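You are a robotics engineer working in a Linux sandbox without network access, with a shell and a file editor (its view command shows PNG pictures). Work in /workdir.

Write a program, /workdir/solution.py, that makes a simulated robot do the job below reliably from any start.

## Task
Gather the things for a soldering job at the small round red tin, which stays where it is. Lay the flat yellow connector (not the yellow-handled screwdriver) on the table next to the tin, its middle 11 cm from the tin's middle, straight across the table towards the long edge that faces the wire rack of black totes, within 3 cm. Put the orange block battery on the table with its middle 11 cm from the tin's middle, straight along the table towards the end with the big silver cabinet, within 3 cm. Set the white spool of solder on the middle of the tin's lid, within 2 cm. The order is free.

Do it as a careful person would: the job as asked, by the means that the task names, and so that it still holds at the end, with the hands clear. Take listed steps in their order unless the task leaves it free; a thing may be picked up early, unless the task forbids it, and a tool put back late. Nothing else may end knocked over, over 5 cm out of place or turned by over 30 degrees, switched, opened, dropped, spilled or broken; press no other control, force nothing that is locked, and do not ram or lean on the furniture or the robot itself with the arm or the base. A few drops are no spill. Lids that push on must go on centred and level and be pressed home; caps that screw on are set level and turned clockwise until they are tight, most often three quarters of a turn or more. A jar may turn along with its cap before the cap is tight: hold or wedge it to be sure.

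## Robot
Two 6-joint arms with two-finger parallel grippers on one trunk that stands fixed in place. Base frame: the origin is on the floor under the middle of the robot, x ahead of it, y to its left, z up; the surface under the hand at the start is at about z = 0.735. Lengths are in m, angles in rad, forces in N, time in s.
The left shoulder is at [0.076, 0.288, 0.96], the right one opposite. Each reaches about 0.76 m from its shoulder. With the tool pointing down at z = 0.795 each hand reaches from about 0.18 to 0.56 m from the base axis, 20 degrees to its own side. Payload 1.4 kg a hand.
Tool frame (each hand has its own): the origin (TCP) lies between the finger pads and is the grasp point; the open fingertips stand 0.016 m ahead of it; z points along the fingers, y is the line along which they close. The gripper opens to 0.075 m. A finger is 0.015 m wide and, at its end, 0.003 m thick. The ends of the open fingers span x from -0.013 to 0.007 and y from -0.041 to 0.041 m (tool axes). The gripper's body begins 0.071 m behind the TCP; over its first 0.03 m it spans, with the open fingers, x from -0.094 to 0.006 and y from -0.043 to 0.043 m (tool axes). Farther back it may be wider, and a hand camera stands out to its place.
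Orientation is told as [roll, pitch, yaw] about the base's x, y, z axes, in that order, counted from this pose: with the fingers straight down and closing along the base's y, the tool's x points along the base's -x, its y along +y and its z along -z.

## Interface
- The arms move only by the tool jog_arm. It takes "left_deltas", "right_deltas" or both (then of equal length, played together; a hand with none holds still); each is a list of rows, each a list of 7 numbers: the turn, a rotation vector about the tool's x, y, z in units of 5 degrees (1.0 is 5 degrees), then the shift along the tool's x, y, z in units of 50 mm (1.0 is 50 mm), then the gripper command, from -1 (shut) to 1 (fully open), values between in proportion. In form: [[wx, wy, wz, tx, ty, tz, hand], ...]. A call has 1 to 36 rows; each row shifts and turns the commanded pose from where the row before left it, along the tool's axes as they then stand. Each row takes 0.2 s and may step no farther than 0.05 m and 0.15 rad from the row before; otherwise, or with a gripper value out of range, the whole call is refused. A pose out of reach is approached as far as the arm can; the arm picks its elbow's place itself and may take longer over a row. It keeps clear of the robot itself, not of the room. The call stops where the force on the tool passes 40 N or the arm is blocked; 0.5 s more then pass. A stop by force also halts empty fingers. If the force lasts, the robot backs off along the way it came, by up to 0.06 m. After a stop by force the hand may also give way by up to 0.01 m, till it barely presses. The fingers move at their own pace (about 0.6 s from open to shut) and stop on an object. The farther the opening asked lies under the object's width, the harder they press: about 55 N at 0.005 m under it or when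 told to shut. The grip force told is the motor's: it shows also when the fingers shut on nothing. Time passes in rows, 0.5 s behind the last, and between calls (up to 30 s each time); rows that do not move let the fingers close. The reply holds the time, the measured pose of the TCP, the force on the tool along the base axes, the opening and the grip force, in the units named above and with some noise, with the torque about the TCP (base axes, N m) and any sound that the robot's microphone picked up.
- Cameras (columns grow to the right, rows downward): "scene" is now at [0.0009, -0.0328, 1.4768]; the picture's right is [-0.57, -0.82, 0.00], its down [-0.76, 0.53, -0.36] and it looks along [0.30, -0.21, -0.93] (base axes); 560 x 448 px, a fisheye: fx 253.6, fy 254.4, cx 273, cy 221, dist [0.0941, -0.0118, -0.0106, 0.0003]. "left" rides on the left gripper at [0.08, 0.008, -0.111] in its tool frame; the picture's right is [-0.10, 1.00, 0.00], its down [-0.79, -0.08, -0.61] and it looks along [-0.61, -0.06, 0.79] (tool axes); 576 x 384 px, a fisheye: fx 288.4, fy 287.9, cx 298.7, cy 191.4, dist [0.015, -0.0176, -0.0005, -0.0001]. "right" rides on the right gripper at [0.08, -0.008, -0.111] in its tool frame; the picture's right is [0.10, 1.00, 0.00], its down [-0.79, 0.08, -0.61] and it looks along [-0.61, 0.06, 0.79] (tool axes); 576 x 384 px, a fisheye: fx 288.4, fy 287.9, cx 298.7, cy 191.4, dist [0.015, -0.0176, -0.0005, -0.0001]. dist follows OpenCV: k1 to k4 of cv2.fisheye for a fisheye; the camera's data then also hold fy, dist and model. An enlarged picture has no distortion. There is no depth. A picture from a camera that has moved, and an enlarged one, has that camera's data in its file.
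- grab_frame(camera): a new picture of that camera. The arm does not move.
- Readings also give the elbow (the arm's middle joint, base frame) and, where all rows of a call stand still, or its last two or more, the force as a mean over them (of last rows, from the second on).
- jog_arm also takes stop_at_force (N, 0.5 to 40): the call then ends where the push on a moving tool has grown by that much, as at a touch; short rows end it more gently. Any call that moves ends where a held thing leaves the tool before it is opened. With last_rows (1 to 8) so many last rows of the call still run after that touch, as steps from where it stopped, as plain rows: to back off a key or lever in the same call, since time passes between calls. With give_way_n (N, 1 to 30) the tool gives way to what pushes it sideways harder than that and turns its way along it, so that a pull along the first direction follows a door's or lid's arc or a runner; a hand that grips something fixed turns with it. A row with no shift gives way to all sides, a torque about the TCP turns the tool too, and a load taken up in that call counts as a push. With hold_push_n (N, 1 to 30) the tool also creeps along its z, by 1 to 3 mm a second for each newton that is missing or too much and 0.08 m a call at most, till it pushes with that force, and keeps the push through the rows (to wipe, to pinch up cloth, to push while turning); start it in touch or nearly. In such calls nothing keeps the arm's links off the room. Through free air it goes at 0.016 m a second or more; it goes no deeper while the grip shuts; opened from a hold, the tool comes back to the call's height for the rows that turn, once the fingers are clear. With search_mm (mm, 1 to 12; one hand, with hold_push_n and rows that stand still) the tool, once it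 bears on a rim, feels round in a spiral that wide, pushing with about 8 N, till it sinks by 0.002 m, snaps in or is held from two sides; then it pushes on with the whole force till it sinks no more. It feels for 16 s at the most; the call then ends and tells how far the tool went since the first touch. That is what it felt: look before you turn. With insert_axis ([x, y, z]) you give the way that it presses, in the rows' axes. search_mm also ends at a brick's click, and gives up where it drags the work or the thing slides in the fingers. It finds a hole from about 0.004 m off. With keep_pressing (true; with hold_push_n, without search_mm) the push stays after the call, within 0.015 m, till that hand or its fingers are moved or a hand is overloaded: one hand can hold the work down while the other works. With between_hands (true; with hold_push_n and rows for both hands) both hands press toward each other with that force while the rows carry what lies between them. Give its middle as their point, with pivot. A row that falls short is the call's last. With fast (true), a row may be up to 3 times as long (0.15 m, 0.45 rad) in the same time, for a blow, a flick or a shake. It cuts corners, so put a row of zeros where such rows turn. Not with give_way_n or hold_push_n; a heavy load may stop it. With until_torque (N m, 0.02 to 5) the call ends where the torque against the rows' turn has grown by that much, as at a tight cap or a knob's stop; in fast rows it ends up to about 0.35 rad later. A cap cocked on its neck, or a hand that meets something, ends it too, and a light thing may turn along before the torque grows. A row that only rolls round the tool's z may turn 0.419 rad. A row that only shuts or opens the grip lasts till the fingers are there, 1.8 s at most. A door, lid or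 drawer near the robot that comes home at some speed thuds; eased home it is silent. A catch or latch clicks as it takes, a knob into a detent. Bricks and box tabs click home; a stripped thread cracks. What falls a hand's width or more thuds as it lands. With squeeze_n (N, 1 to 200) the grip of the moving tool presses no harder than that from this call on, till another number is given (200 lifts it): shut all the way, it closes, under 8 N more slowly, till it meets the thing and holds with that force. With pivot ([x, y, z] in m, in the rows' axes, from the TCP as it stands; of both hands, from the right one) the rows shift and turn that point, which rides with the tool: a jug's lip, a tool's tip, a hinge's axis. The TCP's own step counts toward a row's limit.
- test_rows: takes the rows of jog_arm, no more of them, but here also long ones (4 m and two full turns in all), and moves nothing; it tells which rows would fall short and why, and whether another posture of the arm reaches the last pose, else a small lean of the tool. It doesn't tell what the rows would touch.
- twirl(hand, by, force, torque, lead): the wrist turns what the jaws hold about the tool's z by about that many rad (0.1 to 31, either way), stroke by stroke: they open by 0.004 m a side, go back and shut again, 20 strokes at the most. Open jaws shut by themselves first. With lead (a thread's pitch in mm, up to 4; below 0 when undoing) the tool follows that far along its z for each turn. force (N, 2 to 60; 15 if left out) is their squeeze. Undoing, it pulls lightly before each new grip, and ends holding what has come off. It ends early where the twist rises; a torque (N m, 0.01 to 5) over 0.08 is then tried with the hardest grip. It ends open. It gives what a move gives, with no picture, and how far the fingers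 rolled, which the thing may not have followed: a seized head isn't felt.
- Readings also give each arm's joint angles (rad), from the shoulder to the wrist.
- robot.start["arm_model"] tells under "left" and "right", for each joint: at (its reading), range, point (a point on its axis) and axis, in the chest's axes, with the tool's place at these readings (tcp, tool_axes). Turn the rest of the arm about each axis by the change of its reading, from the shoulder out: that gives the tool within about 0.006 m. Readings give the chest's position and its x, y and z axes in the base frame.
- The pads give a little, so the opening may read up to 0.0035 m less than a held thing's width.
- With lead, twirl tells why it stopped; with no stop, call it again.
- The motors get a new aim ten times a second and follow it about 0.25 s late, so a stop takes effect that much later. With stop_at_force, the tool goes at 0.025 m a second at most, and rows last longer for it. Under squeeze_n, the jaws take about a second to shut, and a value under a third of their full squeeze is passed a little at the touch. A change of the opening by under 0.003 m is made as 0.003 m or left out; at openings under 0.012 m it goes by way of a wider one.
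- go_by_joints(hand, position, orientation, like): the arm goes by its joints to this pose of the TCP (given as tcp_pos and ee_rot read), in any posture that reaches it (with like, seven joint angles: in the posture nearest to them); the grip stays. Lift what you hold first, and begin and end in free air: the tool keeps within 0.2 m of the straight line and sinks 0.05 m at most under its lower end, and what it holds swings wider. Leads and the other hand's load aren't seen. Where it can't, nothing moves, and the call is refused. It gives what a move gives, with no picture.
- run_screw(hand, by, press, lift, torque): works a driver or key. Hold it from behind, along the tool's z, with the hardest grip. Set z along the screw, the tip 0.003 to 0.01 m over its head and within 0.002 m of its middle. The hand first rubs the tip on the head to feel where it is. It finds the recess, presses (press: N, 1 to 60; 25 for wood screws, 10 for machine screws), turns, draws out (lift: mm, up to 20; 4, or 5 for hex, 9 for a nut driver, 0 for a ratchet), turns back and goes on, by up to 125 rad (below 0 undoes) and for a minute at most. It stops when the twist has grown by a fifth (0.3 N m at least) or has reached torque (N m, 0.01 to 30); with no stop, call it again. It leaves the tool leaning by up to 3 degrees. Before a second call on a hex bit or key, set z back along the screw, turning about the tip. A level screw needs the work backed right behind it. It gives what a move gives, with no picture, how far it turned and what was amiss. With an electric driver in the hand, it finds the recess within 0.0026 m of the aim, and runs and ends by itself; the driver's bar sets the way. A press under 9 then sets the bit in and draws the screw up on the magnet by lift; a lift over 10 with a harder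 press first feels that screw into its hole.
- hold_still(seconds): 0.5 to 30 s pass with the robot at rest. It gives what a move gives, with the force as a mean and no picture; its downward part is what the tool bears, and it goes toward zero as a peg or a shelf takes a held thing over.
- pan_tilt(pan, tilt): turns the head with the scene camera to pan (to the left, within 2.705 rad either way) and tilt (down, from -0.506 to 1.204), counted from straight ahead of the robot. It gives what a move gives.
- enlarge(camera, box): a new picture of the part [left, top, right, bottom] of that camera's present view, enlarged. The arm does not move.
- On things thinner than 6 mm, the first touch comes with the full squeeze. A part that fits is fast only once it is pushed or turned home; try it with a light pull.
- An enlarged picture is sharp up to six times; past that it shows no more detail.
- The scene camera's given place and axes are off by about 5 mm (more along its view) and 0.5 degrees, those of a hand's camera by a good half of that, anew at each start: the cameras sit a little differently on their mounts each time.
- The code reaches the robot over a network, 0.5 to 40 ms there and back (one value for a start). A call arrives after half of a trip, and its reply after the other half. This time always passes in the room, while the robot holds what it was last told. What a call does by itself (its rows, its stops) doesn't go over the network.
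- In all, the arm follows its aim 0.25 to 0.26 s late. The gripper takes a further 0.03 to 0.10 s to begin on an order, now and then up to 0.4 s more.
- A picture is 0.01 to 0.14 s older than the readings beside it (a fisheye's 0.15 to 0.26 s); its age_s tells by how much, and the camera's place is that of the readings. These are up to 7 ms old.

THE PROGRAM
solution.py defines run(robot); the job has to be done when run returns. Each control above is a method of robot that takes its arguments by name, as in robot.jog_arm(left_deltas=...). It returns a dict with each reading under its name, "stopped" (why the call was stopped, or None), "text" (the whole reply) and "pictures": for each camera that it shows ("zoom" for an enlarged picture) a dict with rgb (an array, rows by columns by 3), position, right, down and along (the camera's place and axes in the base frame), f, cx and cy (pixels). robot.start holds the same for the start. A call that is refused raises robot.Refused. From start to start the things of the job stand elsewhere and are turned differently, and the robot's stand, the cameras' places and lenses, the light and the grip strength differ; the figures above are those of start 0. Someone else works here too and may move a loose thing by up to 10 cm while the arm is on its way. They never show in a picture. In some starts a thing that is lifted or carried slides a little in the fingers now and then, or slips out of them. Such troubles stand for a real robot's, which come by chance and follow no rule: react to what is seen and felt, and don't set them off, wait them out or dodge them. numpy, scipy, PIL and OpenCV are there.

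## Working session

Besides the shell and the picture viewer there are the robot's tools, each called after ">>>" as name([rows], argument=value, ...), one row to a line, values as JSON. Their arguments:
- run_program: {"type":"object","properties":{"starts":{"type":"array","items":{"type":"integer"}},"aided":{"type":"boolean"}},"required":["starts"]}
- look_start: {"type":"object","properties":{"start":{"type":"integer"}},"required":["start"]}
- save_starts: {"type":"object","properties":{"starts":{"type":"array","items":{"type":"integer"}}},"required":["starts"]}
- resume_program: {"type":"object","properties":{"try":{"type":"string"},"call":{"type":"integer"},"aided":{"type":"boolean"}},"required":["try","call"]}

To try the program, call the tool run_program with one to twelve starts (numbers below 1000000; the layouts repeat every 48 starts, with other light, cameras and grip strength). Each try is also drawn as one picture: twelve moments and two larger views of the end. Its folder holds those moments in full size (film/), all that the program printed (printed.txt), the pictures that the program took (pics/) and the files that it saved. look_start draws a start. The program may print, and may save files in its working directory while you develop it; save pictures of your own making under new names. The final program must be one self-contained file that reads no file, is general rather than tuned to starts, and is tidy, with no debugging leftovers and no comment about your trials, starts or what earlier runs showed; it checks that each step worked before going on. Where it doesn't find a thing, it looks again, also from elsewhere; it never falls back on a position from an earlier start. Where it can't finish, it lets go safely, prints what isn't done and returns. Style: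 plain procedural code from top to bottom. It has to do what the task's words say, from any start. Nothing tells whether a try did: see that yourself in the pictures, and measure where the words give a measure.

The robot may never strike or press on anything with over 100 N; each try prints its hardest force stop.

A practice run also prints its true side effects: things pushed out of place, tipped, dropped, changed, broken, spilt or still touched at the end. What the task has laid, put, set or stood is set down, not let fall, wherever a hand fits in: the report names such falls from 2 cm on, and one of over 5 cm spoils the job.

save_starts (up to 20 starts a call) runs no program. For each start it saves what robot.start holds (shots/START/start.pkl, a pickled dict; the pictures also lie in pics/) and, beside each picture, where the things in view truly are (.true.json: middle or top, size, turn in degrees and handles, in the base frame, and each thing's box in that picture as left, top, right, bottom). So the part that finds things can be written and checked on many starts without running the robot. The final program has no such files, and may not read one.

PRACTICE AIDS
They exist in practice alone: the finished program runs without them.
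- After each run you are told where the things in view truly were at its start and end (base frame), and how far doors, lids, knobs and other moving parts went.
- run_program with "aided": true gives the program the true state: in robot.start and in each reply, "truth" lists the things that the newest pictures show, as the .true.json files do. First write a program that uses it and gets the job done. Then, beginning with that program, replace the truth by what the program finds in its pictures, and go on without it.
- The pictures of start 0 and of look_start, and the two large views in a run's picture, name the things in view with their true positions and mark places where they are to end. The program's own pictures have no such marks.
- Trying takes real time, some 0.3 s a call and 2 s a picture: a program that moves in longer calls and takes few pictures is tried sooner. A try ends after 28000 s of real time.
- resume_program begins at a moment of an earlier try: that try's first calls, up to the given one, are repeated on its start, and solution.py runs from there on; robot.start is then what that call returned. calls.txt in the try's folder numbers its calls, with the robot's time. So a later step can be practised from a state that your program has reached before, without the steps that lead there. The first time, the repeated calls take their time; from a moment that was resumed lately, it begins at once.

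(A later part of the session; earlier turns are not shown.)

>>> run_program(starts=[216,217,218,219,221,222,223,224,226,227,229,230])

```text
start 216: the program ran to its end; ended at 325 s after 219 calls; force stops 0; side effects: none; picture: runs/048_start216/film.png
truly, at the start (base frame, m): thermocouple connector middle [0.407, 0.367, 0.746], turned -59.0 degrees; work table top [0.559, 0.276, 0.735], turned -45.0 degrees; block battery middle [0.252, 0.285, 0.759], turned 64.0 degrees; solder spool middle [0.233, 0.04, 0.75], turned 56.0 degrees; flux tin lid middle [0.361, 0.219, 0.788], turned -45.0 degrees; flux tin middle [0.361, 0.219, 0.763], turned -45.0 degrees; power adapter middle [0.391, 0.465, 0.749], turned 105.0 degrees; stepper motor middle [0.484, 0.407, 0.764], turned -35.0 degrees; usb plug middle [0.387, 0.543, 0.738], turned -35.0 degrees; data plug middle [0.206, 0.538, 0.739], turned -45.0 degrees; motor connector middle [0.593, 0.149, 0.745], turned -45.0 degrees; usb cable middle [0.096, 0.555, 0.737]
truly, at the end (base frame, m): thermocouple connector middle [0.441, 0.3, 0.746], turned -61.0 degrees; work table top [0.559, 0.276, 0.735], turned -45.0 degrees; block battery middle [0.438, 0.142, 0.759], turned 60.0 degrees; solder spool middle [0.361, 0.215, 0.81], turned 94.0 degrees; flux tin lid middle [0.361, 0.219, 0.788], turned -45.0 degrees
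truly, parts that move: laptop lid turns from 0 (shut) to 135 (open) degrees: 107 at the start, 107 to 107 on the way, 107 at the end; carton lid turns from 0 (shut) to 150 (open) degrees: -0 at the start, -0 to -0 on the way, -0 at the end
The connector, the battery and the spool are in place.

start 217: the program ran to its end; ended at 334 s after 219 calls; force stops 0; side effects: none; picture: runs/048_start217/film.png
truly, at the start (base frame, m): thermocouple connector middle [0.517, 0.539, 0.746], turned -59.0 degrees; work table top [0.523, 0.311, 0.735], turned -45.0 degrees; block battery middle [0.235, 0.282, 0.759], turned 143.0 degrees; solder spool middle [0.448, 0.094, 0.75], turned -158.0 degrees; flux tin lid middle [0.325, 0.255, 0.788], turned -45.0 degrees; data plug middle [0.17, 0.574, 0.739], turned -45.0 degrees; usb cable middle [0.06, 0.591, 0.737]; rubber grommet middle [0.038, 0.498, 0.738], turned -45.0 degrees; laptop lid middle [-0.077, 0.654, 0.871], turned to 107.0 degrees (shut 0.0, open 135.0); flux tin middle [0.325, 0.255, 0.763], turned -45.0 degrees; power adapter middle [0.356, 0.501, 0.749], turned 105.0 degrees; usb plug middle [0.351, 0.579, 0.738], turned -35.0 degrees; laptop middle [0.038, 0.758, 0.744], turned -48.0 degrees; motor connector middle [0.558, 0.185, 0.745], turned -45.0 degrees; stepper motor middle [0.449, 0.442, 0.764], turned -35.0 degrees; blower rotor middle [-0.189, 0.507, 1.144], turned to 0.0 degrees (shut 0.0, open 360.0)
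truly, at the end (base frame, m): thermocouple connector middle [0.407, 0.33, 0.746], turned -59.0 degrees; work table top [0.523, 0.311, 0.735], turned -45.0 degrees; block battery middle [0.403, 0.178, 0.759], turned 141.0 degrees; solder spool middle [0.328, 0.255, 0.81], turned -154.0 degrees; flux tin lid middle [0.325, 0.255, 0.788], turned -45.0 degrees
truly, parts that move: laptop lid turns from 0 (shut) to 135 (open) degrees: 107 at the start, 107 to 107 on the way, 107 at the end; blower rotor turns from 0 (shut) to 360 (open) degrees: 0 at the start, 0 to 0 on the way, 0 at the end; carton lid turns from 0 (shut) to 150 (open) degrees: -0 at the start, -0 to -0 on the way, -0 at the end
The connector, the battery and the spool are in place.

start 218: the program ran to its end; ended at 341 s after 220 calls; force stops 0; side effects: none; picture: runs/048_start218/film.png
truly, at the start (base frame, m): thermocouple connector middle [0.608, 0.556, 0.746], turned -59.0 degrees; work table top [0.594, 0.311, 0.735], turned -45.0 degrees; block battery middle [0.405, 0.421, 0.759], turned -2.0 degrees; solder spool middle [0.438, 0.0, 0.75], turned -60.0 degrees; flux tin lid middle [0.396, 0.255, 0.788], turned -45.0 degrees; laptop lid middle [-0.006, 0.654, 0.871], turned to 107.0 degrees (shut 0.0, open 135.0); usb cable middle [0.131, 0.591, 0.737]; data plug middle [0.241, 0.574, 0.739], turned -45.0 degrees; laptop middle [0.109, 0.758, 0.744], turned -48.0 degrees; blower rotor middle [-0.118, 0.507, 1.144], turned to 0.0 degrees (shut 0.0, open 360.0); flux tin middle [0.396, 0.255, 0.763], turned -45.0 degrees; power adapter middle [0.426, 0.501, 0.749], turned 105.0 degrees; usb plug middle [0.422, 0.579, 0.738], turned -35.0 degrees;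 blower stand middle [-0.178, 0.513, 0.948], turned -45.0 degrees; usb plug middle [-0.091, 0.749, 0.738], turned 125.0 degrees; laptop power button middle [-0.066, 0.802, 0.754], slid to -0.0 (shut 0.0, open 0.002)
truly, at the end (base frame, m): thermocouple connector middle [0.48, 0.334, 0.746], turned -70.0 degrees; work table top [0.594, 0.311, 0.735], turned -45.0 degrees; block battery middle [0.472, 0.179, 0.759], turned 1.0 degrees; solder spool middle [0.399, 0.254, 0.81], turned -59.0 degrees; flux tin lid middle [0.396, 0.255, 0.788], turned -45.0 degrees
truly, parts that move: laptop lid turns from 0 (shut) to 135 (open) degrees: 107 at the start, 107 to 107 on the way, 107 at the end; blower rotor turns from 0 (shut) to 360 (open) degrees: 0 at the start, 0 to 0 on the way, 0 at the end; laptop power button slides from 0 (shut) to 2 (open) mm: -0 at the start, -0 to -0 on the way, -0 at the end; carton lid turns from 0 (shut) to 150 (open) degrees: -0 at the start, -0 to -0 on the way, -0 at the end
The connector, the battery and the spool are in place.

start 219: the program ran to its end; ended at 527 s after 322 calls; force stops 0; side effects: none; picture: runs/048_start219/film.png
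truly, at the start (base frame, m): thermocouple connector middle [0.714, 0.058, 0.746], turned -104.0 degrees; work table top [0.59, -0.15, 0.735], turned -90.0 degrees; block battery middle [0.525, 0.14, 0.759], turned 135.0 degrees; solder spool middle [0.377, -0.234, 0.75], turned -136.0 degrees; flux tin lid middle [0.41, -0.05, 0.788], turned -90.0 degrees; flux tin middle [0.41, -0.05, 0.763], turned -90.0 degrees; motor connector middle [0.525, -0.264, 0.745], turned -90.0 degrees; rubber grommet middle [0.379, 0.325, 0.738], turned -90.0 degrees; splice connector middle [0.325, 0.37, 0.74], turned -70.0 degrees; stepper motor middle [0.63, -0.005, 0.764], turned -80.0 degrees; screwdriver middle [0.639, -0.353, 0.747], turned -160.0 degrees; blower rotor middle [0.225, 0.492, 1.144], turned to 0.0 degrees (shut 0.0, open 360.0); data plug middle [0.526, 0.285, 0.739], turned -90.0 degrees; power adapter middle [0.606, 0.102, 0.749], turned 60.0 degrees; carton lid middle [0.624, -0.502, 0.77], turned to -0.0 degrees (shut 0.0, open 150.0); usb cable middle [0.461, 0.375, 0.737]
truly, at the end (base frame, m): thermocouple connector middle [0.53, -0.056, 0.746], turned -145.0 degrees; work table top [0.59, -0.15, 0.735], turned -90.0 degrees; block battery middle [0.415, -0.161, 0.743], turned 127.0 degrees; solder spool middle [0.412, -0.052, 0.81], turned -134.0 degrees; flux tin lid middle [0.41, -0.05, 0.788], turned -90.0 degrees
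truly, parts that move: blower rotor turns from 0 (shut) to 360 (open) degrees: 0 at the start, 0 to 0 on the way, 0 at the end; carton lid turns from 0 (shut) to 150 (open) degrees: -0 at the start, -0 to -0 on the way, -0 at the end; laptop lid turns from 0 (shut) to 135 (open) degrees: 107 at the start, 107 to 107 on the way, 107 at the end
Setback: the spool is not where it was.
The connector, the battery and the spool are in place.

start 221: the program ran to its end; ended at 365 s after 231 calls; force stops 0; side effects: none; picture: runs/048_start221/film.png
truly, at the start (base frame, m): thermocouple connector middle [0.729, 0.008, 0.746], turned -104.0 degrees; work table top [0.59, -0.15, 0.735], turned -90.0 degrees; block battery middle [0.453, 0.067, 0.759], turned -43.0 degrees; solder spool middle [0.258, -0.057, 0.75], turned -129.0 degrees; flux tin lid middle [0.41, -0.05, 0.788], turned -90.0 degrees; flux tin middle [0.41, -0.05, 0.763], turned -90.0 degrees; rubber grommet middle [0.379, 0.325, 0.738], turned -90.0 degrees; splice connector middle [0.325, 0.37, 0.74], turned -70.0 degrees; data plug middle [0.526, 0.285, 0.739], turned -90.0 degrees; power adapter middle [0.606, 0.102, 0.749], turned 60.0 degrees; motor connector middle [0.525, -0.264, 0.745], turned -90.0 degrees; stepper motor middle [0.63, -0.005, 0.764], turned -80.0 degrees; usb cable middle [0.461, 0.375, 0.737]; usb plug middle [0.658, 0.16, 0.738], turned -80.0 degrees; laptop lid middle [0.408, 0.517, 0.871], turned to 107.0 degrees (shut 0.0, open 135.0)
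truly, at the end (base frame, m): thermocouple connector middle [0.524, -0.059, 0.746], turned -160.0 degrees; work table top [0.59, -0.15, 0.735], turned -90.0 degrees; block battery middle [0.414, -0.161, 0.759], turned -40.0 degrees; solder spool middle [0.411, -0.049, 0.81], turned -127.0 degrees; flux tin lid middle [0.41, -0.05, 0.788], turned -90.0 degrees
truly, parts that move: laptop lid turns from 0 (shut) to 135 (open) degrees: 107 at the start, 107 to 107 on the way, 107 at the end; blower rotor turns from 0 (shut) to 360 (open) degrees: 0 at the start, 0 to 0 on the way, 0 at the end; carton lid turns from 0 (shut) to 150 (open) degrees: -0 at the start, -0 to -0 on the way, -0 at the end
The connector, the battery and the spool are in place.

start 222: the program ran to its end; ended at 341 s after 216 calls; force stops 0; side effects: none; picture: runs/048_start222/film.png
truly, at the start (base frame, m): thermocouple connector middle [0.56, 0.573, 0.746], turned -59.0 degrees; work table top [0.559, 0.346, 0.735], turned -45.0 degrees; block battery middle [0.185, 0.393, 0.759], turned 28.0 degrees; solder spool middle [0.294, 0.13, 0.75], turned 123.0 degrees; flux tin lid middle [0.361, 0.29, 0.788], turned -45.0 degrees; data plug middle [0.206, 0.609, 0.739], turned -45.0 degrees; usb cable middle [0.096, 0.626, 0.737]; laptop lid middle [-0.042, 0.689, 0.871], turned to 107.0 degrees (shut 0.0, open 135.0); laptop middle [0.074, 0.793, 0.744], turned -48.0 degrees; usb plug middle [0.387, 0.614, 0.738], turned -35.0 degrees; power adapter middle [0.391, 0.536, 0.749], turned 105.0 degrees; flux tin middle [0.361, 0.29, 0.763], turned -45.0 degrees; stepper motor middle [0.484, 0.477, 0.764], turned -35.0 degrees; blower rotor middle [-0.153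, 0.542, 1.144], turned to 0.0 degrees (shut 0.0, open 360.0); blower stand middle [-0.214, 0.549, 0.948], turned -45.0 degrees; motor connector middle [0.593, 0.22, 0.745], turned -45.0 degrees
truly, at the end (base frame, m): thermocouple connector middle [0.443, 0.368, 0.746], turned -69.0 degrees; work table top [0.559, 0.346, 0.735], turned -45.0 degrees; block battery middle [0.437, 0.212, 0.759], turned 71.0 degrees; solder spool middle [0.363, 0.291, 0.81], turned 122.0 degrees; flux tin lid middle [0.361, 0.29, 0.788], turned -45.0 degrees
truly, parts that move: laptop lid turns from 0 (shut) to 135 (open) degrees: 107 at the start, 107 to 107 on the way, 107 at the end; blower rotor turns from 0 (shut) to 360 (open) degrees: 0 at the start, 0 to 0 on the way, 0 at the end; carton lid turns from 0 (shut) to 150 (open) degrees: -0 at the start, -0 to -0 on the way, -0 at the end
The connector, the battery and the spool are in place.

start 223: the program ran to its end; ended at 404 s after 248 calls; force stops 0; side effects: none; picture: runs/048_start223/film.png
truly, at the start (base frame, m): thermocouple connector middle [0.489, 0.575, 0.746], turned -59.0 degrees; work table top [0.523, 0.311, 0.735], turned -45.0 degrees; block battery middle [0.225, 0.427, 0.759], turned -66.0 degrees; solder spool middle [0.268, 0.076, 0.75], turned -39.0 degrees; flux tin lid middle [0.325, 0.255, 0.788], turned -45.0 degrees; data plug middle [0.17, 0.573, 0.739], turned -45.0 degrees; usb cable middle [0.061, 0.591, 0.737]; rubber grommet middle [0.038, 0.498, 0.738], turned -45.0 degrees; laptop lid middle [-0.077, 0.654, 0.871], turned to 107.0 degrees (shut 0.0, open 135.0); power adapter middle [0.356, 0.5, 0.749], turned 105.0 degrees; usb plug middle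 [0.351, 0.579, 0.738], turned -35.0 degrees; flux tin middle [0.325, 0.255, 0.763], turned -45.0 degrees; laptop middle [0.038, 0.758, 0.744], turned -48.0 degrees; stepper motor middle [0.449, 0.442, 0.764], turned -35.0 degrees; blower rotor middle [-0.189, 0.507, 1.144], turned to 0.0 degrees (shut 0.0, open 360.0); motor connector middle [0.558, 0.185, 0.745], turned -45.0 degrees
truly, at the end (base frame, m): thermocouple connector middle [0.411, 0.334, 0.746], turned -58.0 degrees; work table top [0.523, 0.311, 0.735], turned -45.0 degrees; block battery middle [0.415, 0.189, 0.743], turned -41.0 degrees; solder spool middle [0.326, 0.257, 0.81], turned -41.0 degrees; flux tin lid middle [0.325, 0.255, 0.788], turned -45.0 degrees
truly, parts that move: laptop lid turns from 0 (shut) to 135 (open) degrees: 107 at the start, 107 to 107 on the way, 107 at the end; blower rotor turns from 0 (shut) to 360 (open) degrees: 0 at the start, 0 to 0 on the way, 0 at the end; carton lid turns from 0 (shut) to 150 (open) degrees: -0 at the start, -0 to -0 on the way, -0 at the end
Setback: the spool is not where it was.
The connector, the battery and the spool are in place.

start 224: the program ran to its end; ended at 370 s after 241 calls; force stops 0; side effects: none; picture: runs/048_start224/film.png
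truly, at the start (base frame, m): thermocouple connector middle [0.716, 0.022, 0.746], turned -104.0 degrees; work table top [0.59, -0.2, 0.735], turned -90.0 degrees; block battery middle [0.527, 0.021, 0.759], turned 85.0 degrees; solder spool middle [0.28, -0.131, 0.75], turned 155.0 degrees; flux tin lid middle [0.41, -0.1, 0.788], turned -90.0 degrees; flux tin middle [0.41, -0.1, 0.763], turned -90.0 degrees; rubber grommet middle [0.379, 0.275, 0.738], turned -90.0 degrees; splice connector middle [0.325, 0.32, 0.74], turned -70.0 degrees; motor connector middle [0.525, -0.314, 0.745], turned -90.0 degrees; data plug middle [0.526, 0.235, 0.739], turned -90.0 degrees; usb cable middle [0.461, 0.325, 0.737]; power adapter middle [0.606, 0.052, 0.749], turned 60.0 degrees; laptop lid middle [0.408, 0.467, 0.871], turned to 107.0 degrees (shut 0.0, open 135.0); usb plug middle [0.658, 0.11, 0.738], turned -80.0 degrees; stepper motor middle [0.63, -0.055, 0.764], turned -80.0 degrees; blower rotor middle [0.225, 0.442, 1.144], turned to 0.0 degrees (shut 0.0, open 360.0)
truly, at the end (base frame, m): thermocouple connector middle [0.521, -0.1, 0.746], turned -150.0 degrees; work table top [0.59, -0.2, 0.735], turned -90.0 degrees; block battery middle [0.419, -0.21, 0.759], turned 82.0 degrees; solder spool middle [0.414, -0.099, 0.81], turned 155.0 degrees; flux tin lid middle [0.41, -0.1, 0.788], turned -90.0 degrees; blower rotor middle [0.225, 0.442, 1.144], turned to 0.0 degrees (shut 0.0, open 360.0)
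truly, parts that move: laptop lid turns from 0 (shut) to 135 (open) degrees: 107 at the start, 107 to 107 on the way, 107 at the end; blower rotor turns from 0 (shut) to 360 (open) degrees: 0 at the start, 0 to 0 on the way, 0 at the end; carton lid turns from 0 (shut) to 150 (open) degrees: -0 at the start, -0 to -0 on the way, -0 at the end
The connector, the battery and the spool are in place.

start 226: the program ran to its end; ended at 342 s after 221 calls; force stops 0; side effects: none; picture: runs/048_start226/film.png
truly, at the start (base frame, m): thermocouple connector middle [0.518, 0.588, 0.746], turned -59.0 degrees; work table top [0.523, 0.311, 0.735], turned -45.0 degrees; block battery middle [0.252, 0.403, 0.759], turned -17.0 degrees; solder spool middle [0.422, 0.055, 0.75], turned 179.0 degrees; flux tin lid middle [0.325, 0.255, 0.788], turned -45.0 degrees; flux tin middle [0.325, 0.255, 0.763], turned -45.0 degrees; power adapter middle [0.356, 0.501, 0.749], turned 105.0 degrees; stepper motor middle [0.449, 0.442, 0.764], turned -35.0 degrees; data plug middle [0.17, 0.574, 0.739], turned -45.0 degrees; rubber grommet middle [0.038, 0.498, 0.738], turned -45.0 degrees; usb plug middle [0.351, 0.579, 0.738], turned -35.0 degrees; usb cable middle [0.06, 0.591, 0.737]; motor connector middle [0.558, 0.185, 0.745], turned -45.0 degrees; laptop lid middle [-0.077, 0.654, 0.871], turned to 107.0 degrees (shut 0.0, open 135.0)
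truly, at the end (base frame, m): thermocouple connector middle [0.408, 0.339, 0.746], turned -59.0 degrees; work table top [0.523, 0.311, 0.735], turned -45.0 degrees; block battery middle [0.405, 0.179, 0.759], turned -19.0 degrees; solder spool middle [0.328, 0.254, 0.81], turned 180.0 degrees; flux tin lid middle [0.325, 0.255, 0.788], turned -45.0 degrees
truly, parts that move: laptop lid turns from 0 (shut) to 135 (open) degrees: 107 at the start, 107 to 107 on the way, 107 at the end; carton lid turns from 0 (shut) to 150 (open) degrees: -0 at the start, -0 to -0 on the way, -0 at the end
The connector, the battery and the spool are in place.

start 227: the program ran to its end; ended at 484 s after 316 calls; force stops 0; side effects: none; picture: runs/048_start227/film.png
truly, at the start (base frame, m): work table top [0.59, -0.15, 0.735], turned -90.0 degrees; block battery middle [0.37, 0.081, 0.759], turned -73.0 degrees; solder spool middle [0.262, -0.227, 0.75], turned 34.0 degrees; flux tin lid middle [0.41, -0.05, 0.788], turned -90.0 degrees; flux tin middle [0.41, -0.05, 0.763], turned -90.0 degrees; motor connector middle [0.525, -0.264, 0.745], turned -90.0 degrees; rubber grommet middle [0.379, 0.325, 0.738], turned -90.0 degrees; splice connector middle [0.325, 0.37, 0.74], turned -70.0 degrees; power adapter middle [0.606, 0.102, 0.749], turned 60.0 degrees; data plug middle [0.526, 0.285, 0.739], turned -90.0 degrees; stepper motor middle [0.63, -0.005, 0.764], turned -80.0 degrees; usb cable middle [0.461, 0.375, 0.737]; screwdriver middle [0.639, -0.353, 0.747], turned -160.0 degrees
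truly, at the end (base frame, m): thermocouple connector middle [0.519, -0.053, 0.746], turned -159.0 degrees; work table top [0.59, -0.15, 0.735], turned -90.0 degrees; block battery middle [0.415, -0.16, 0.759], turned -69.0 degrees; solder spool middle [0.409, -0.048, 0.81], turned 25.0 degrees; flux tin lid middle [0.41, -0.05, 0.788], turned -90.0 degrees
truly, parts that move: blower rotor turns from 0 (shut) to 360 (open) degrees: 0 at the start, 0 to 0 on the way, 0 at the end; laptop lid turns from 0 (shut) to 135 (open) degrees: 107 at the start, 107 to 107 on the way, 107 at the end; carton lid turns from 0 (shut) to 150 (open) degrees: -0 at the start, -0 to -0 on the way, -0 at the end
Setback: stopped in row 4 (right hand): the held thing left the tool; the commanded pose is now the measured one.
Setback: stopped in row 16 (left hand): the held thing left the tool; the commanded pose is now the measured one.
The connector, the battery and the spool are in place.

start 229: the program ran to its end; ended at 335 s after 217 calls; force stops 0; side effects: none; picture: runs/048_start229/film.png
truly, at the start (base frame, m): thermocouple connector middle [0.523, 0.518, 0.746], turned -59.0 degrees; work table top [0.559, 0.276, 0.735], turned -45.0 degrees; block battery middle [0.307, 0.264, 0.759], turned -139.0 degrees; solder spool middle [0.315, 0.158, 0.75], turned -34.0 degrees; flux tin lid middle [0.361, 0.219, 0.788], turned -45.0 degrees; laptop lid middle [-0.042, 0.618, 0.871], turned to 107.0 degrees (shut 0.0, open 135.0); data plug middle [0.206, 0.538, 0.739], turned -45.0 degrees; usb cable middle [0.096, 0.555, 0.737]; flux tin middle [0.361, 0.219, 0.763], turned -45.0 degrees; laptop middle [0.074, 0.722, 0.744], turned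 -48.0 degrees; usb plug middle [0.387, 0.543, 0.738], turned -35.0 degrees; power adapter middle [0.391, 0.465, 0.749], turned 105.0 degrees; motor connector middle [0.593, 0.149, 0.745], turned -45.0 degrees; blower stand middle [-0.214, 0.478, 0.948], turned -45.0 degrees; usb plug middle [-0.126, 0.714, 0.738], turned 125.0 degrees; laptop power button middle [-0.101, 0.767, 0.754], slid to -0.0 (shut 0.0, open 0.002)
truly, at the end (base frame, m): thermocouple connector middle [0.442, 0.3, 0.746], turned -68.0 degrees; work table top [0.559, 0.276, 0.735], turned -45.0 degrees; block battery middle [0.437, 0.139, 0.759], turned -138.0 degrees; solder spool middle [0.362, 0.216, 0.81], turned -29.0 degrees; flux tin lid middle [0.361, 0.219, 0.788], turned -45.0 degrees
truly, parts that move: laptop lid turns from 0 (shut) to 135 (open) degrees: 107 at the start, 107 to 107 on the way, 107 at the end; laptop power button slides from 0 (shut) to 2 (open) mm: -0 at the start, -0 to -0 on the way, -0 at the end; carton lid turns from 0 (shut) to 150 (open) degrees: -0 at the start, -0 to -0 on the way, -0 at the end
The connector, the battery and the spool are in place.

start 230: the program ran to its end; ended at 412 s after 263 calls; force stops 0; side effects: none; picture: runs/048_start230/film.png
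truly, at the start (base frame, m): thermocouple connector middle [0.477, 0.638, 0.746], turned -59.0 degrees; work table top [0.523, 0.382, 0.735], turned -45.0 degrees; block battery middle [0.294, 0.402, 0.759], turned -54.0 degrees; solder spool middle [0.223, 0.233, 0.75], turned -125.0 degrees; flux tin lid middle [0.325, 0.325, 0.788], turned -45.0 degrees; data plug middle [0.17, 0.644, 0.739], turned -45.0 degrees; rubber grommet middle [0.038, 0.568, 0.738], turned -45.0 degrees; usb cable middle [0.061, 0.661, 0.737]; power adapter middle [0.356, 0.571, 0.749], turned 105.0 degrees; splice connector middle [-0.032, 0.562, 0.74], turned -25.0 degrees; laptop lid middle [-0.077, 0.724, 0.871], turned to 107.0 degrees (shut 0.0, open 135.0); usb plug middle [0.351, 0.649, 0.738], turned -35.0 degrees; flux tin middle [0.325, 0.325, 0.763], turned -45.0 degrees; stepper motor middle [0.449, 0.513, 0.764], turned -35.0 degrees; blower rotor middle [-0.189, 0.578, 1.144], turned to 0.0 degrees (shut 0.0, open 360.0); laptop middle [0.038, 0.828, 0.744], turned -48.0 degrees
truly, at the end (base frame, m): thermocouple connector middle [0.404, 0.412, 0.746], turned -56.0 degrees; work table top [0.523, 0.382, 0.735], turned -45.0 degrees; block battery middle [0.401, 0.258, 0.759], turned -48.0 degrees; solder spool middle [0.325, 0.32, 0.81], turned -175.0 degrees; flux tin lid middle [0.326, 0.326, 0.788], turned -46.0 degrees
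truly, parts that move: laptop lid turns from 0 (shut) to 135 (open) degrees: 107 at the start, 107 to 107 on the way, 107 at the end; blower rotor turns from 0 (shut) to 360 (open) degrees: 0 at the start, 0 to 0 on the way, 0 at the end; carton lid turns from 0 (shut) to 150 (open) degrees: -0 at the start, -0 to -0 on the way, -0 at the end
Setback: the spool is not where it was.
The connector, the battery and the spool are in place.
```

```bash
cd /workdir; for r in 048_start219 048_start223; do echo $r; awk '/plan battery/{on=1} on{print} /find scene battery.*LYING/{if(on)exit}' runs/$r/notes.txt | grep -v "warp\|both\|  hold \|  error\|saw tin\|find scene [tsc]" | cut -c1-170 | tail -42; done
```

```text
048_start219
[45]   saw battery (1.0, 'colour', array([-3.5, -2.9, -3.9, -2.3, -1.1,  0.5,  1.2,  1. , -1.2]))
[45] plan battery right cost 0.9 (place 0.1) [517.7 131.4 763.5] head 44 tilt 42 bank 0 pad [0. 0. 2.] open 54 gaps [32.5 22.  46.2] spare 33 -> [ 401.8 -169.8  763.5] he
[45]    ease [-53.3 -51.   53.2] [-13.6  10.4   1.2] lead [ 0.1 -0.6 -4.7] [-7.  -5.3 -2.4] 
[46]    ease [1.1 1.6 4.7] [ 0.2 -0.3  0.4] lead [-1.3 -2.5 -9.7] [-0.9 -0.1  0.8] 
[47]    ease [-1.7 -1.3 -5.3] [-0.3  0.4  0.1] lead [ 0.3 -1.3 -4.5] [0.6 1.1 1. ] 
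[48]    ease [-0.3  0.4  0. ] [-0.1  0.1  0.1] lead [ 0.6 -1.7 -4.5] [-5.9 -4.6 -0.4] 
[50]   saw battery (1.0, 'colour', array([ 0.7, -1.1, -2.4, -0.7, -0.1, -0.1, -0.1, -0. ,  0.5]))
[51]    ease [ 0.7 -0.6 32.7] [-0.8  0.  -0.4] lead [ 0.5 -1.7 -4.6] [-4.9 -4.5  0.4] 
[52]    ease [1.5 0.3 4.7] [-0.1 -0.6 -0.5] lead [-1.2 -2.2 -9.3] [-0.6 -0.1  1.6] 
[53]    ease [0.8 0.4 1.1] [ 0.3 -0.1  0.1] lead [ -2.   -2.6 -10.4] [-0.5 -0.4  1. ] 
[55]   saw battery (1.0, 'colour', array([ 0.5, -0.4,  0.2, -0.5,  0.3, -0.1, -0.2,  0.1,  0.5]))
[55]    ease [ 1.4 -0.2 19.1] [-0.3  0.2 -0.6] lead [ -2.   -2.5 -10.2] [-1.  -0.8  1.4] 
[56]    ease [-0.3 -0.7  3.3] [-0.2  0.1 -0.3] lead [-2.  -2.  -8.3] [0.9 1.2 1.6] 
[56]    ease [-0.3 -0.7 15.3] [-0.2  0.1 -0.3] lead [-2.  -2.  -8.3] [0.9 1.2 1.6] 
[57]    ease [-0.3 -0.2  5.3] [0.3 0.3 0.1] lead [ -1.9  -2.  -10.3] [-0.8 -1.7  1.5] 
[58]    ease [-0.2  0.3  1. ] [0.3 0.2 0. ] lead [ -1.8  -2.3 -11.3] [1.  0.8 2.1] 
[58]   lowered [-0.2  0.3  1. ] height 13.289521113473812 spare 36.97555068542352 [1.  0.8 2.1]
[59]   grip 0.025 58.4
[62]   held at [517.2 130.7 763.9] yaw -45   0.44
[62]   placing 0.19 [ 402.8 -168.5  770. ] head 39 tilt 20 bank -0
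[67]   held at [ 398.9 -170.2  852.5] yaw -48   0.88
[67]   placing 0.09 [ 407.6 -164.3  767.6] head 38 tilt 13 bank -1
[67]    ease [-9.5 -6.3 53.5] [ 7.1 -4.7  1.4] lead [-0.1 -0.5  3.8] [ 3.2  1.9 -1.3] 
[68]    ease [ 0.4 -2.4  4.7] [ 0.5 -0.6  0.6] lead [ 0.2  2.2 -0.4] [-4.5 -2.   0.2] 
[69]    ease [-0.3 -0.3  0.6] [ 0.1  0.1 -0.2] lead [ 0.5  2.5 -1. ] [-3.  -2.2  0.1] 
[69]    ease [-0.3 -0.3 22.6] [ 0.1  0.1 -0.2] lead [ 0.5  2.5 -1. ] [-3.  -2.2  0.1] 
[70]    ease [3.  2.5 3.2] [ 0.4 -0.2 -0.2] lead [-2.6  0.1 -4.2] [-0.1 -0.5  1.7] 
[71]    ease [-2.  -0.2 -2.1] [-0.1  0.2 -0.2] lead [-0.6  0.3 -2. ] [-0.3 -0.2  0.5] 
[72]    down [ 407.1 -164.   783.3] lead [-2.1 -0.3 -3.9] [0.4 0.4 1.3]
[73]    down [ 407.3 -164.3  781. ] lead [-2.3 -0.  -3.6] [-0.3 -0.6  1.2]
[74]    down [ 407.4 -163.7  780.1] lead [-2.4 -0.6 -4.7] [ 0.5 -1.   1.4]
[75]    down [ 407.  -163.8  777.5] lead [-2.  -0.5 -4.1] [0.8 0.  1.2]
[76]    down [ 407.6 -163.9  776.1] lead [-2.6 -0.4 -4.7] [-0.4  0.4  1. ]
[77]    down [ 406.6 -164.4  773. ] lead [-1.6  0.1 -3.6] [1.6 0.2 0.7]
[78]    down [ 406.8 -163.9  770.5] lead [-1.8 -0.4 -3.1] [-0.4 -0.5  2.1]
[79]    down [ 406.7 -163.9  768. ] lead [-1.7 -0.4 -2.6] [-0.6 -0.5  1.6]
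[80]    down [ 406.8 -164.   768. ] lead [-1.8 -0.3 -4.6] [ 1.5 -0.6  2.3]
[81]    down [ 406.8 -164.   767.8] lead [-1.8 -0.3 -6.4] [0.2 0.7 3.8]
[82]    down [ 406.9 -163.9  767.6] lead [-1.9 -0.4 -8.2] [ 1.1 -0.2  5.5]
[83]    down [ 407.  -163.9  767.6] lead [ -2.   -0.4 -10.2] [-0.3 -0.7  5.6]
[84]   touch [-0.4  0.3  0.5]
[95] find scene battery [ 430.1 -150.7  743.5] yaw 40 LYING 0.88
048_start223
[105] plan battery left cost 1.2 (place 0.2) [231.6 421.9 772. ] head 24 tilt -24 bank 0 pad [0. 0. 5.] open 54 gaps [29.9 28.  63.7] spare 189 -> [408.2 172.7 772. ] hea
[109]   saw battery (1.0, 'whole', array([ 9.3,  1.2, -4.8,  0.9, -2.3,  0.4, -1.8,  0.2, -1.3]))
[110] plan battery left cost 1.5 (place 0.2) [231.1 424.5 769. ] head 24 tilt -24 bank 0 pad [0. 0. 2.] open 54 gaps [29.3 28.8 60.7] spare 191 -> [408.3 172.6 769. ] hea
[110]    ease [33.3 14.9 60.4] [  5.9 -12.1   1.8] lead [-3.  -1.3 -2.5] [-0.1  0.2  0.7] 
[111]    ease [-3.4 -2.1  1.1] [-0.5  0.6  0.1] lead [-0.2  0.5 -2.6] [-0.5 -0.5  0.3] 
[113]   saw battery (0.99, 'whole', array([ 0.4,  0.3, -2.4, -0.8,  2.1, -0. , -0.1, -0.1,  0.2]))
[115]    ease [ 0.4 -2.7 32.4] [-0.   0.6 -0.2] lead [-0.5  0.3 -2.4] [ 0.1 -0.9  0.8] 
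[116]    ease [2.2 0.4 1.2] [ 0.3  0.  -0.1] lead [-3.  -0.2 -3.5] [ 0.4 -0.5  1.7] 
[118]   saw battery (0.99, 'whole', array([ 1.1, -0.7,  1. , -0.4,  1.1, -0. ,  0. ,  0.2,  0.2]))
[119]    ease [ 7.8 -0.7 19.7] [ 0.4  0.  -0.5] lead [-2.9 -0.2 -3.5] [-0.1 -0.3  1.4] 
[120]    ease [ 0.2 -0.4 -0.1] [ 0.1 -0.1 -0.3] lead [-3.3 -0.1 -3.2] [ 0.5 -1.   2.3] 
[120]    ease [ 0.2 -0.4 11.9] [ 0.1 -0.1 -0.3] lead [-3.3 -0.1 -3.2] [ 0.5 -1.   2.3] 
[121]    ease [-1.   0.1 -0. ] [-0.2  0.1 -0.2] lead [-2.5 -0.3 -3.1] [0.  0.2 1.7] 
[121]   lowered [-1.   0.1 -0. ] height 17.371354238140846 spare 189.18030845295237 [0.  0.2 1.7]
[122]   grip 0.0251 52.1
[125]   held at [240.4 426.8 795.9] yaw 115   0.6
[125]   placing 0.35 [408.1 170.8 766. ] head 49 tilt -28 bank -4
[130]   held at [410.2 169.6 886. ] yaw 142   0.59
[130]   placing 1.34 [405.5 174.  763.3] head 49 tilt -43 bank -8
[130]    ease [ 0.8 -4.5 86.3] [13.8 -5.9  0.8] lead [ 1.6 -2.2 -1.5] [-4.4 -0.1 -1. ] 
[131]    ease [ 0.7 -2.3 -0.4] [ 0.6 -0.1 -0.1] lead [ 0.4  0.4 -1.3] [-3.7 -0.5  1. ] 
[131]    ease [ 0.7 -2.3 21.6] [ 0.6 -0.1 -0.1] lead [ 0.4  0.4 -1.3] [-3.7 -0.5  1. ] 
[132]    ease [ 0.1 -0.3  1.3] [ 0.1 -0.1  0. ] lead [ 0.1  0.7 -2.6] [-2.   0.1  1.3] 
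[133]    down [405.  173.6 781. ] lead [ 0.7  0.8 -3. ] [-2.5 -1.6  1.7]
[134]    down [405.  173.8 778.7] lead [ 0.7  0.6 -2.7] [-2.3 -1.1  1.3]
[135]    down [404.8 173.9 776.3] lead [ 0.9  0.5 -2.3] [-1.6  0.1  0.8]
[136]    down [404.4 173.9 774.6] lead [ 1.3  0.5 -2.6] [-3.8 -0.8  2.7]
[137]    down [404.5 173.9 772.9] lead [ 1.2  0.5 -2.9] [-2.7 -0.3  1.9]
[138]    down [404.6 173.8 772.9] lead [ 1.1  0.6 -4.9] [-4.4 -1.   2.2]
[139]    down [404.6 172.9 772.9] lead [ 1.1  1.5 -6.9] [-4.6 -0.6  2.8]
[140]    down [404.8 173.1 772.8] lead [ 0.9  1.3 -8.8] [-4.4 -0.6  3. ]
[141]    down [405.  172.5 772.7] lead [  0.7   1.9 -10.7] [-4.6 -0.8  4.1]
[142]   touch [-0.5 -1.4  9.7]
[152] find scene battery [417.2 183.2 743.5] yaw -132 LYING 0.85
```

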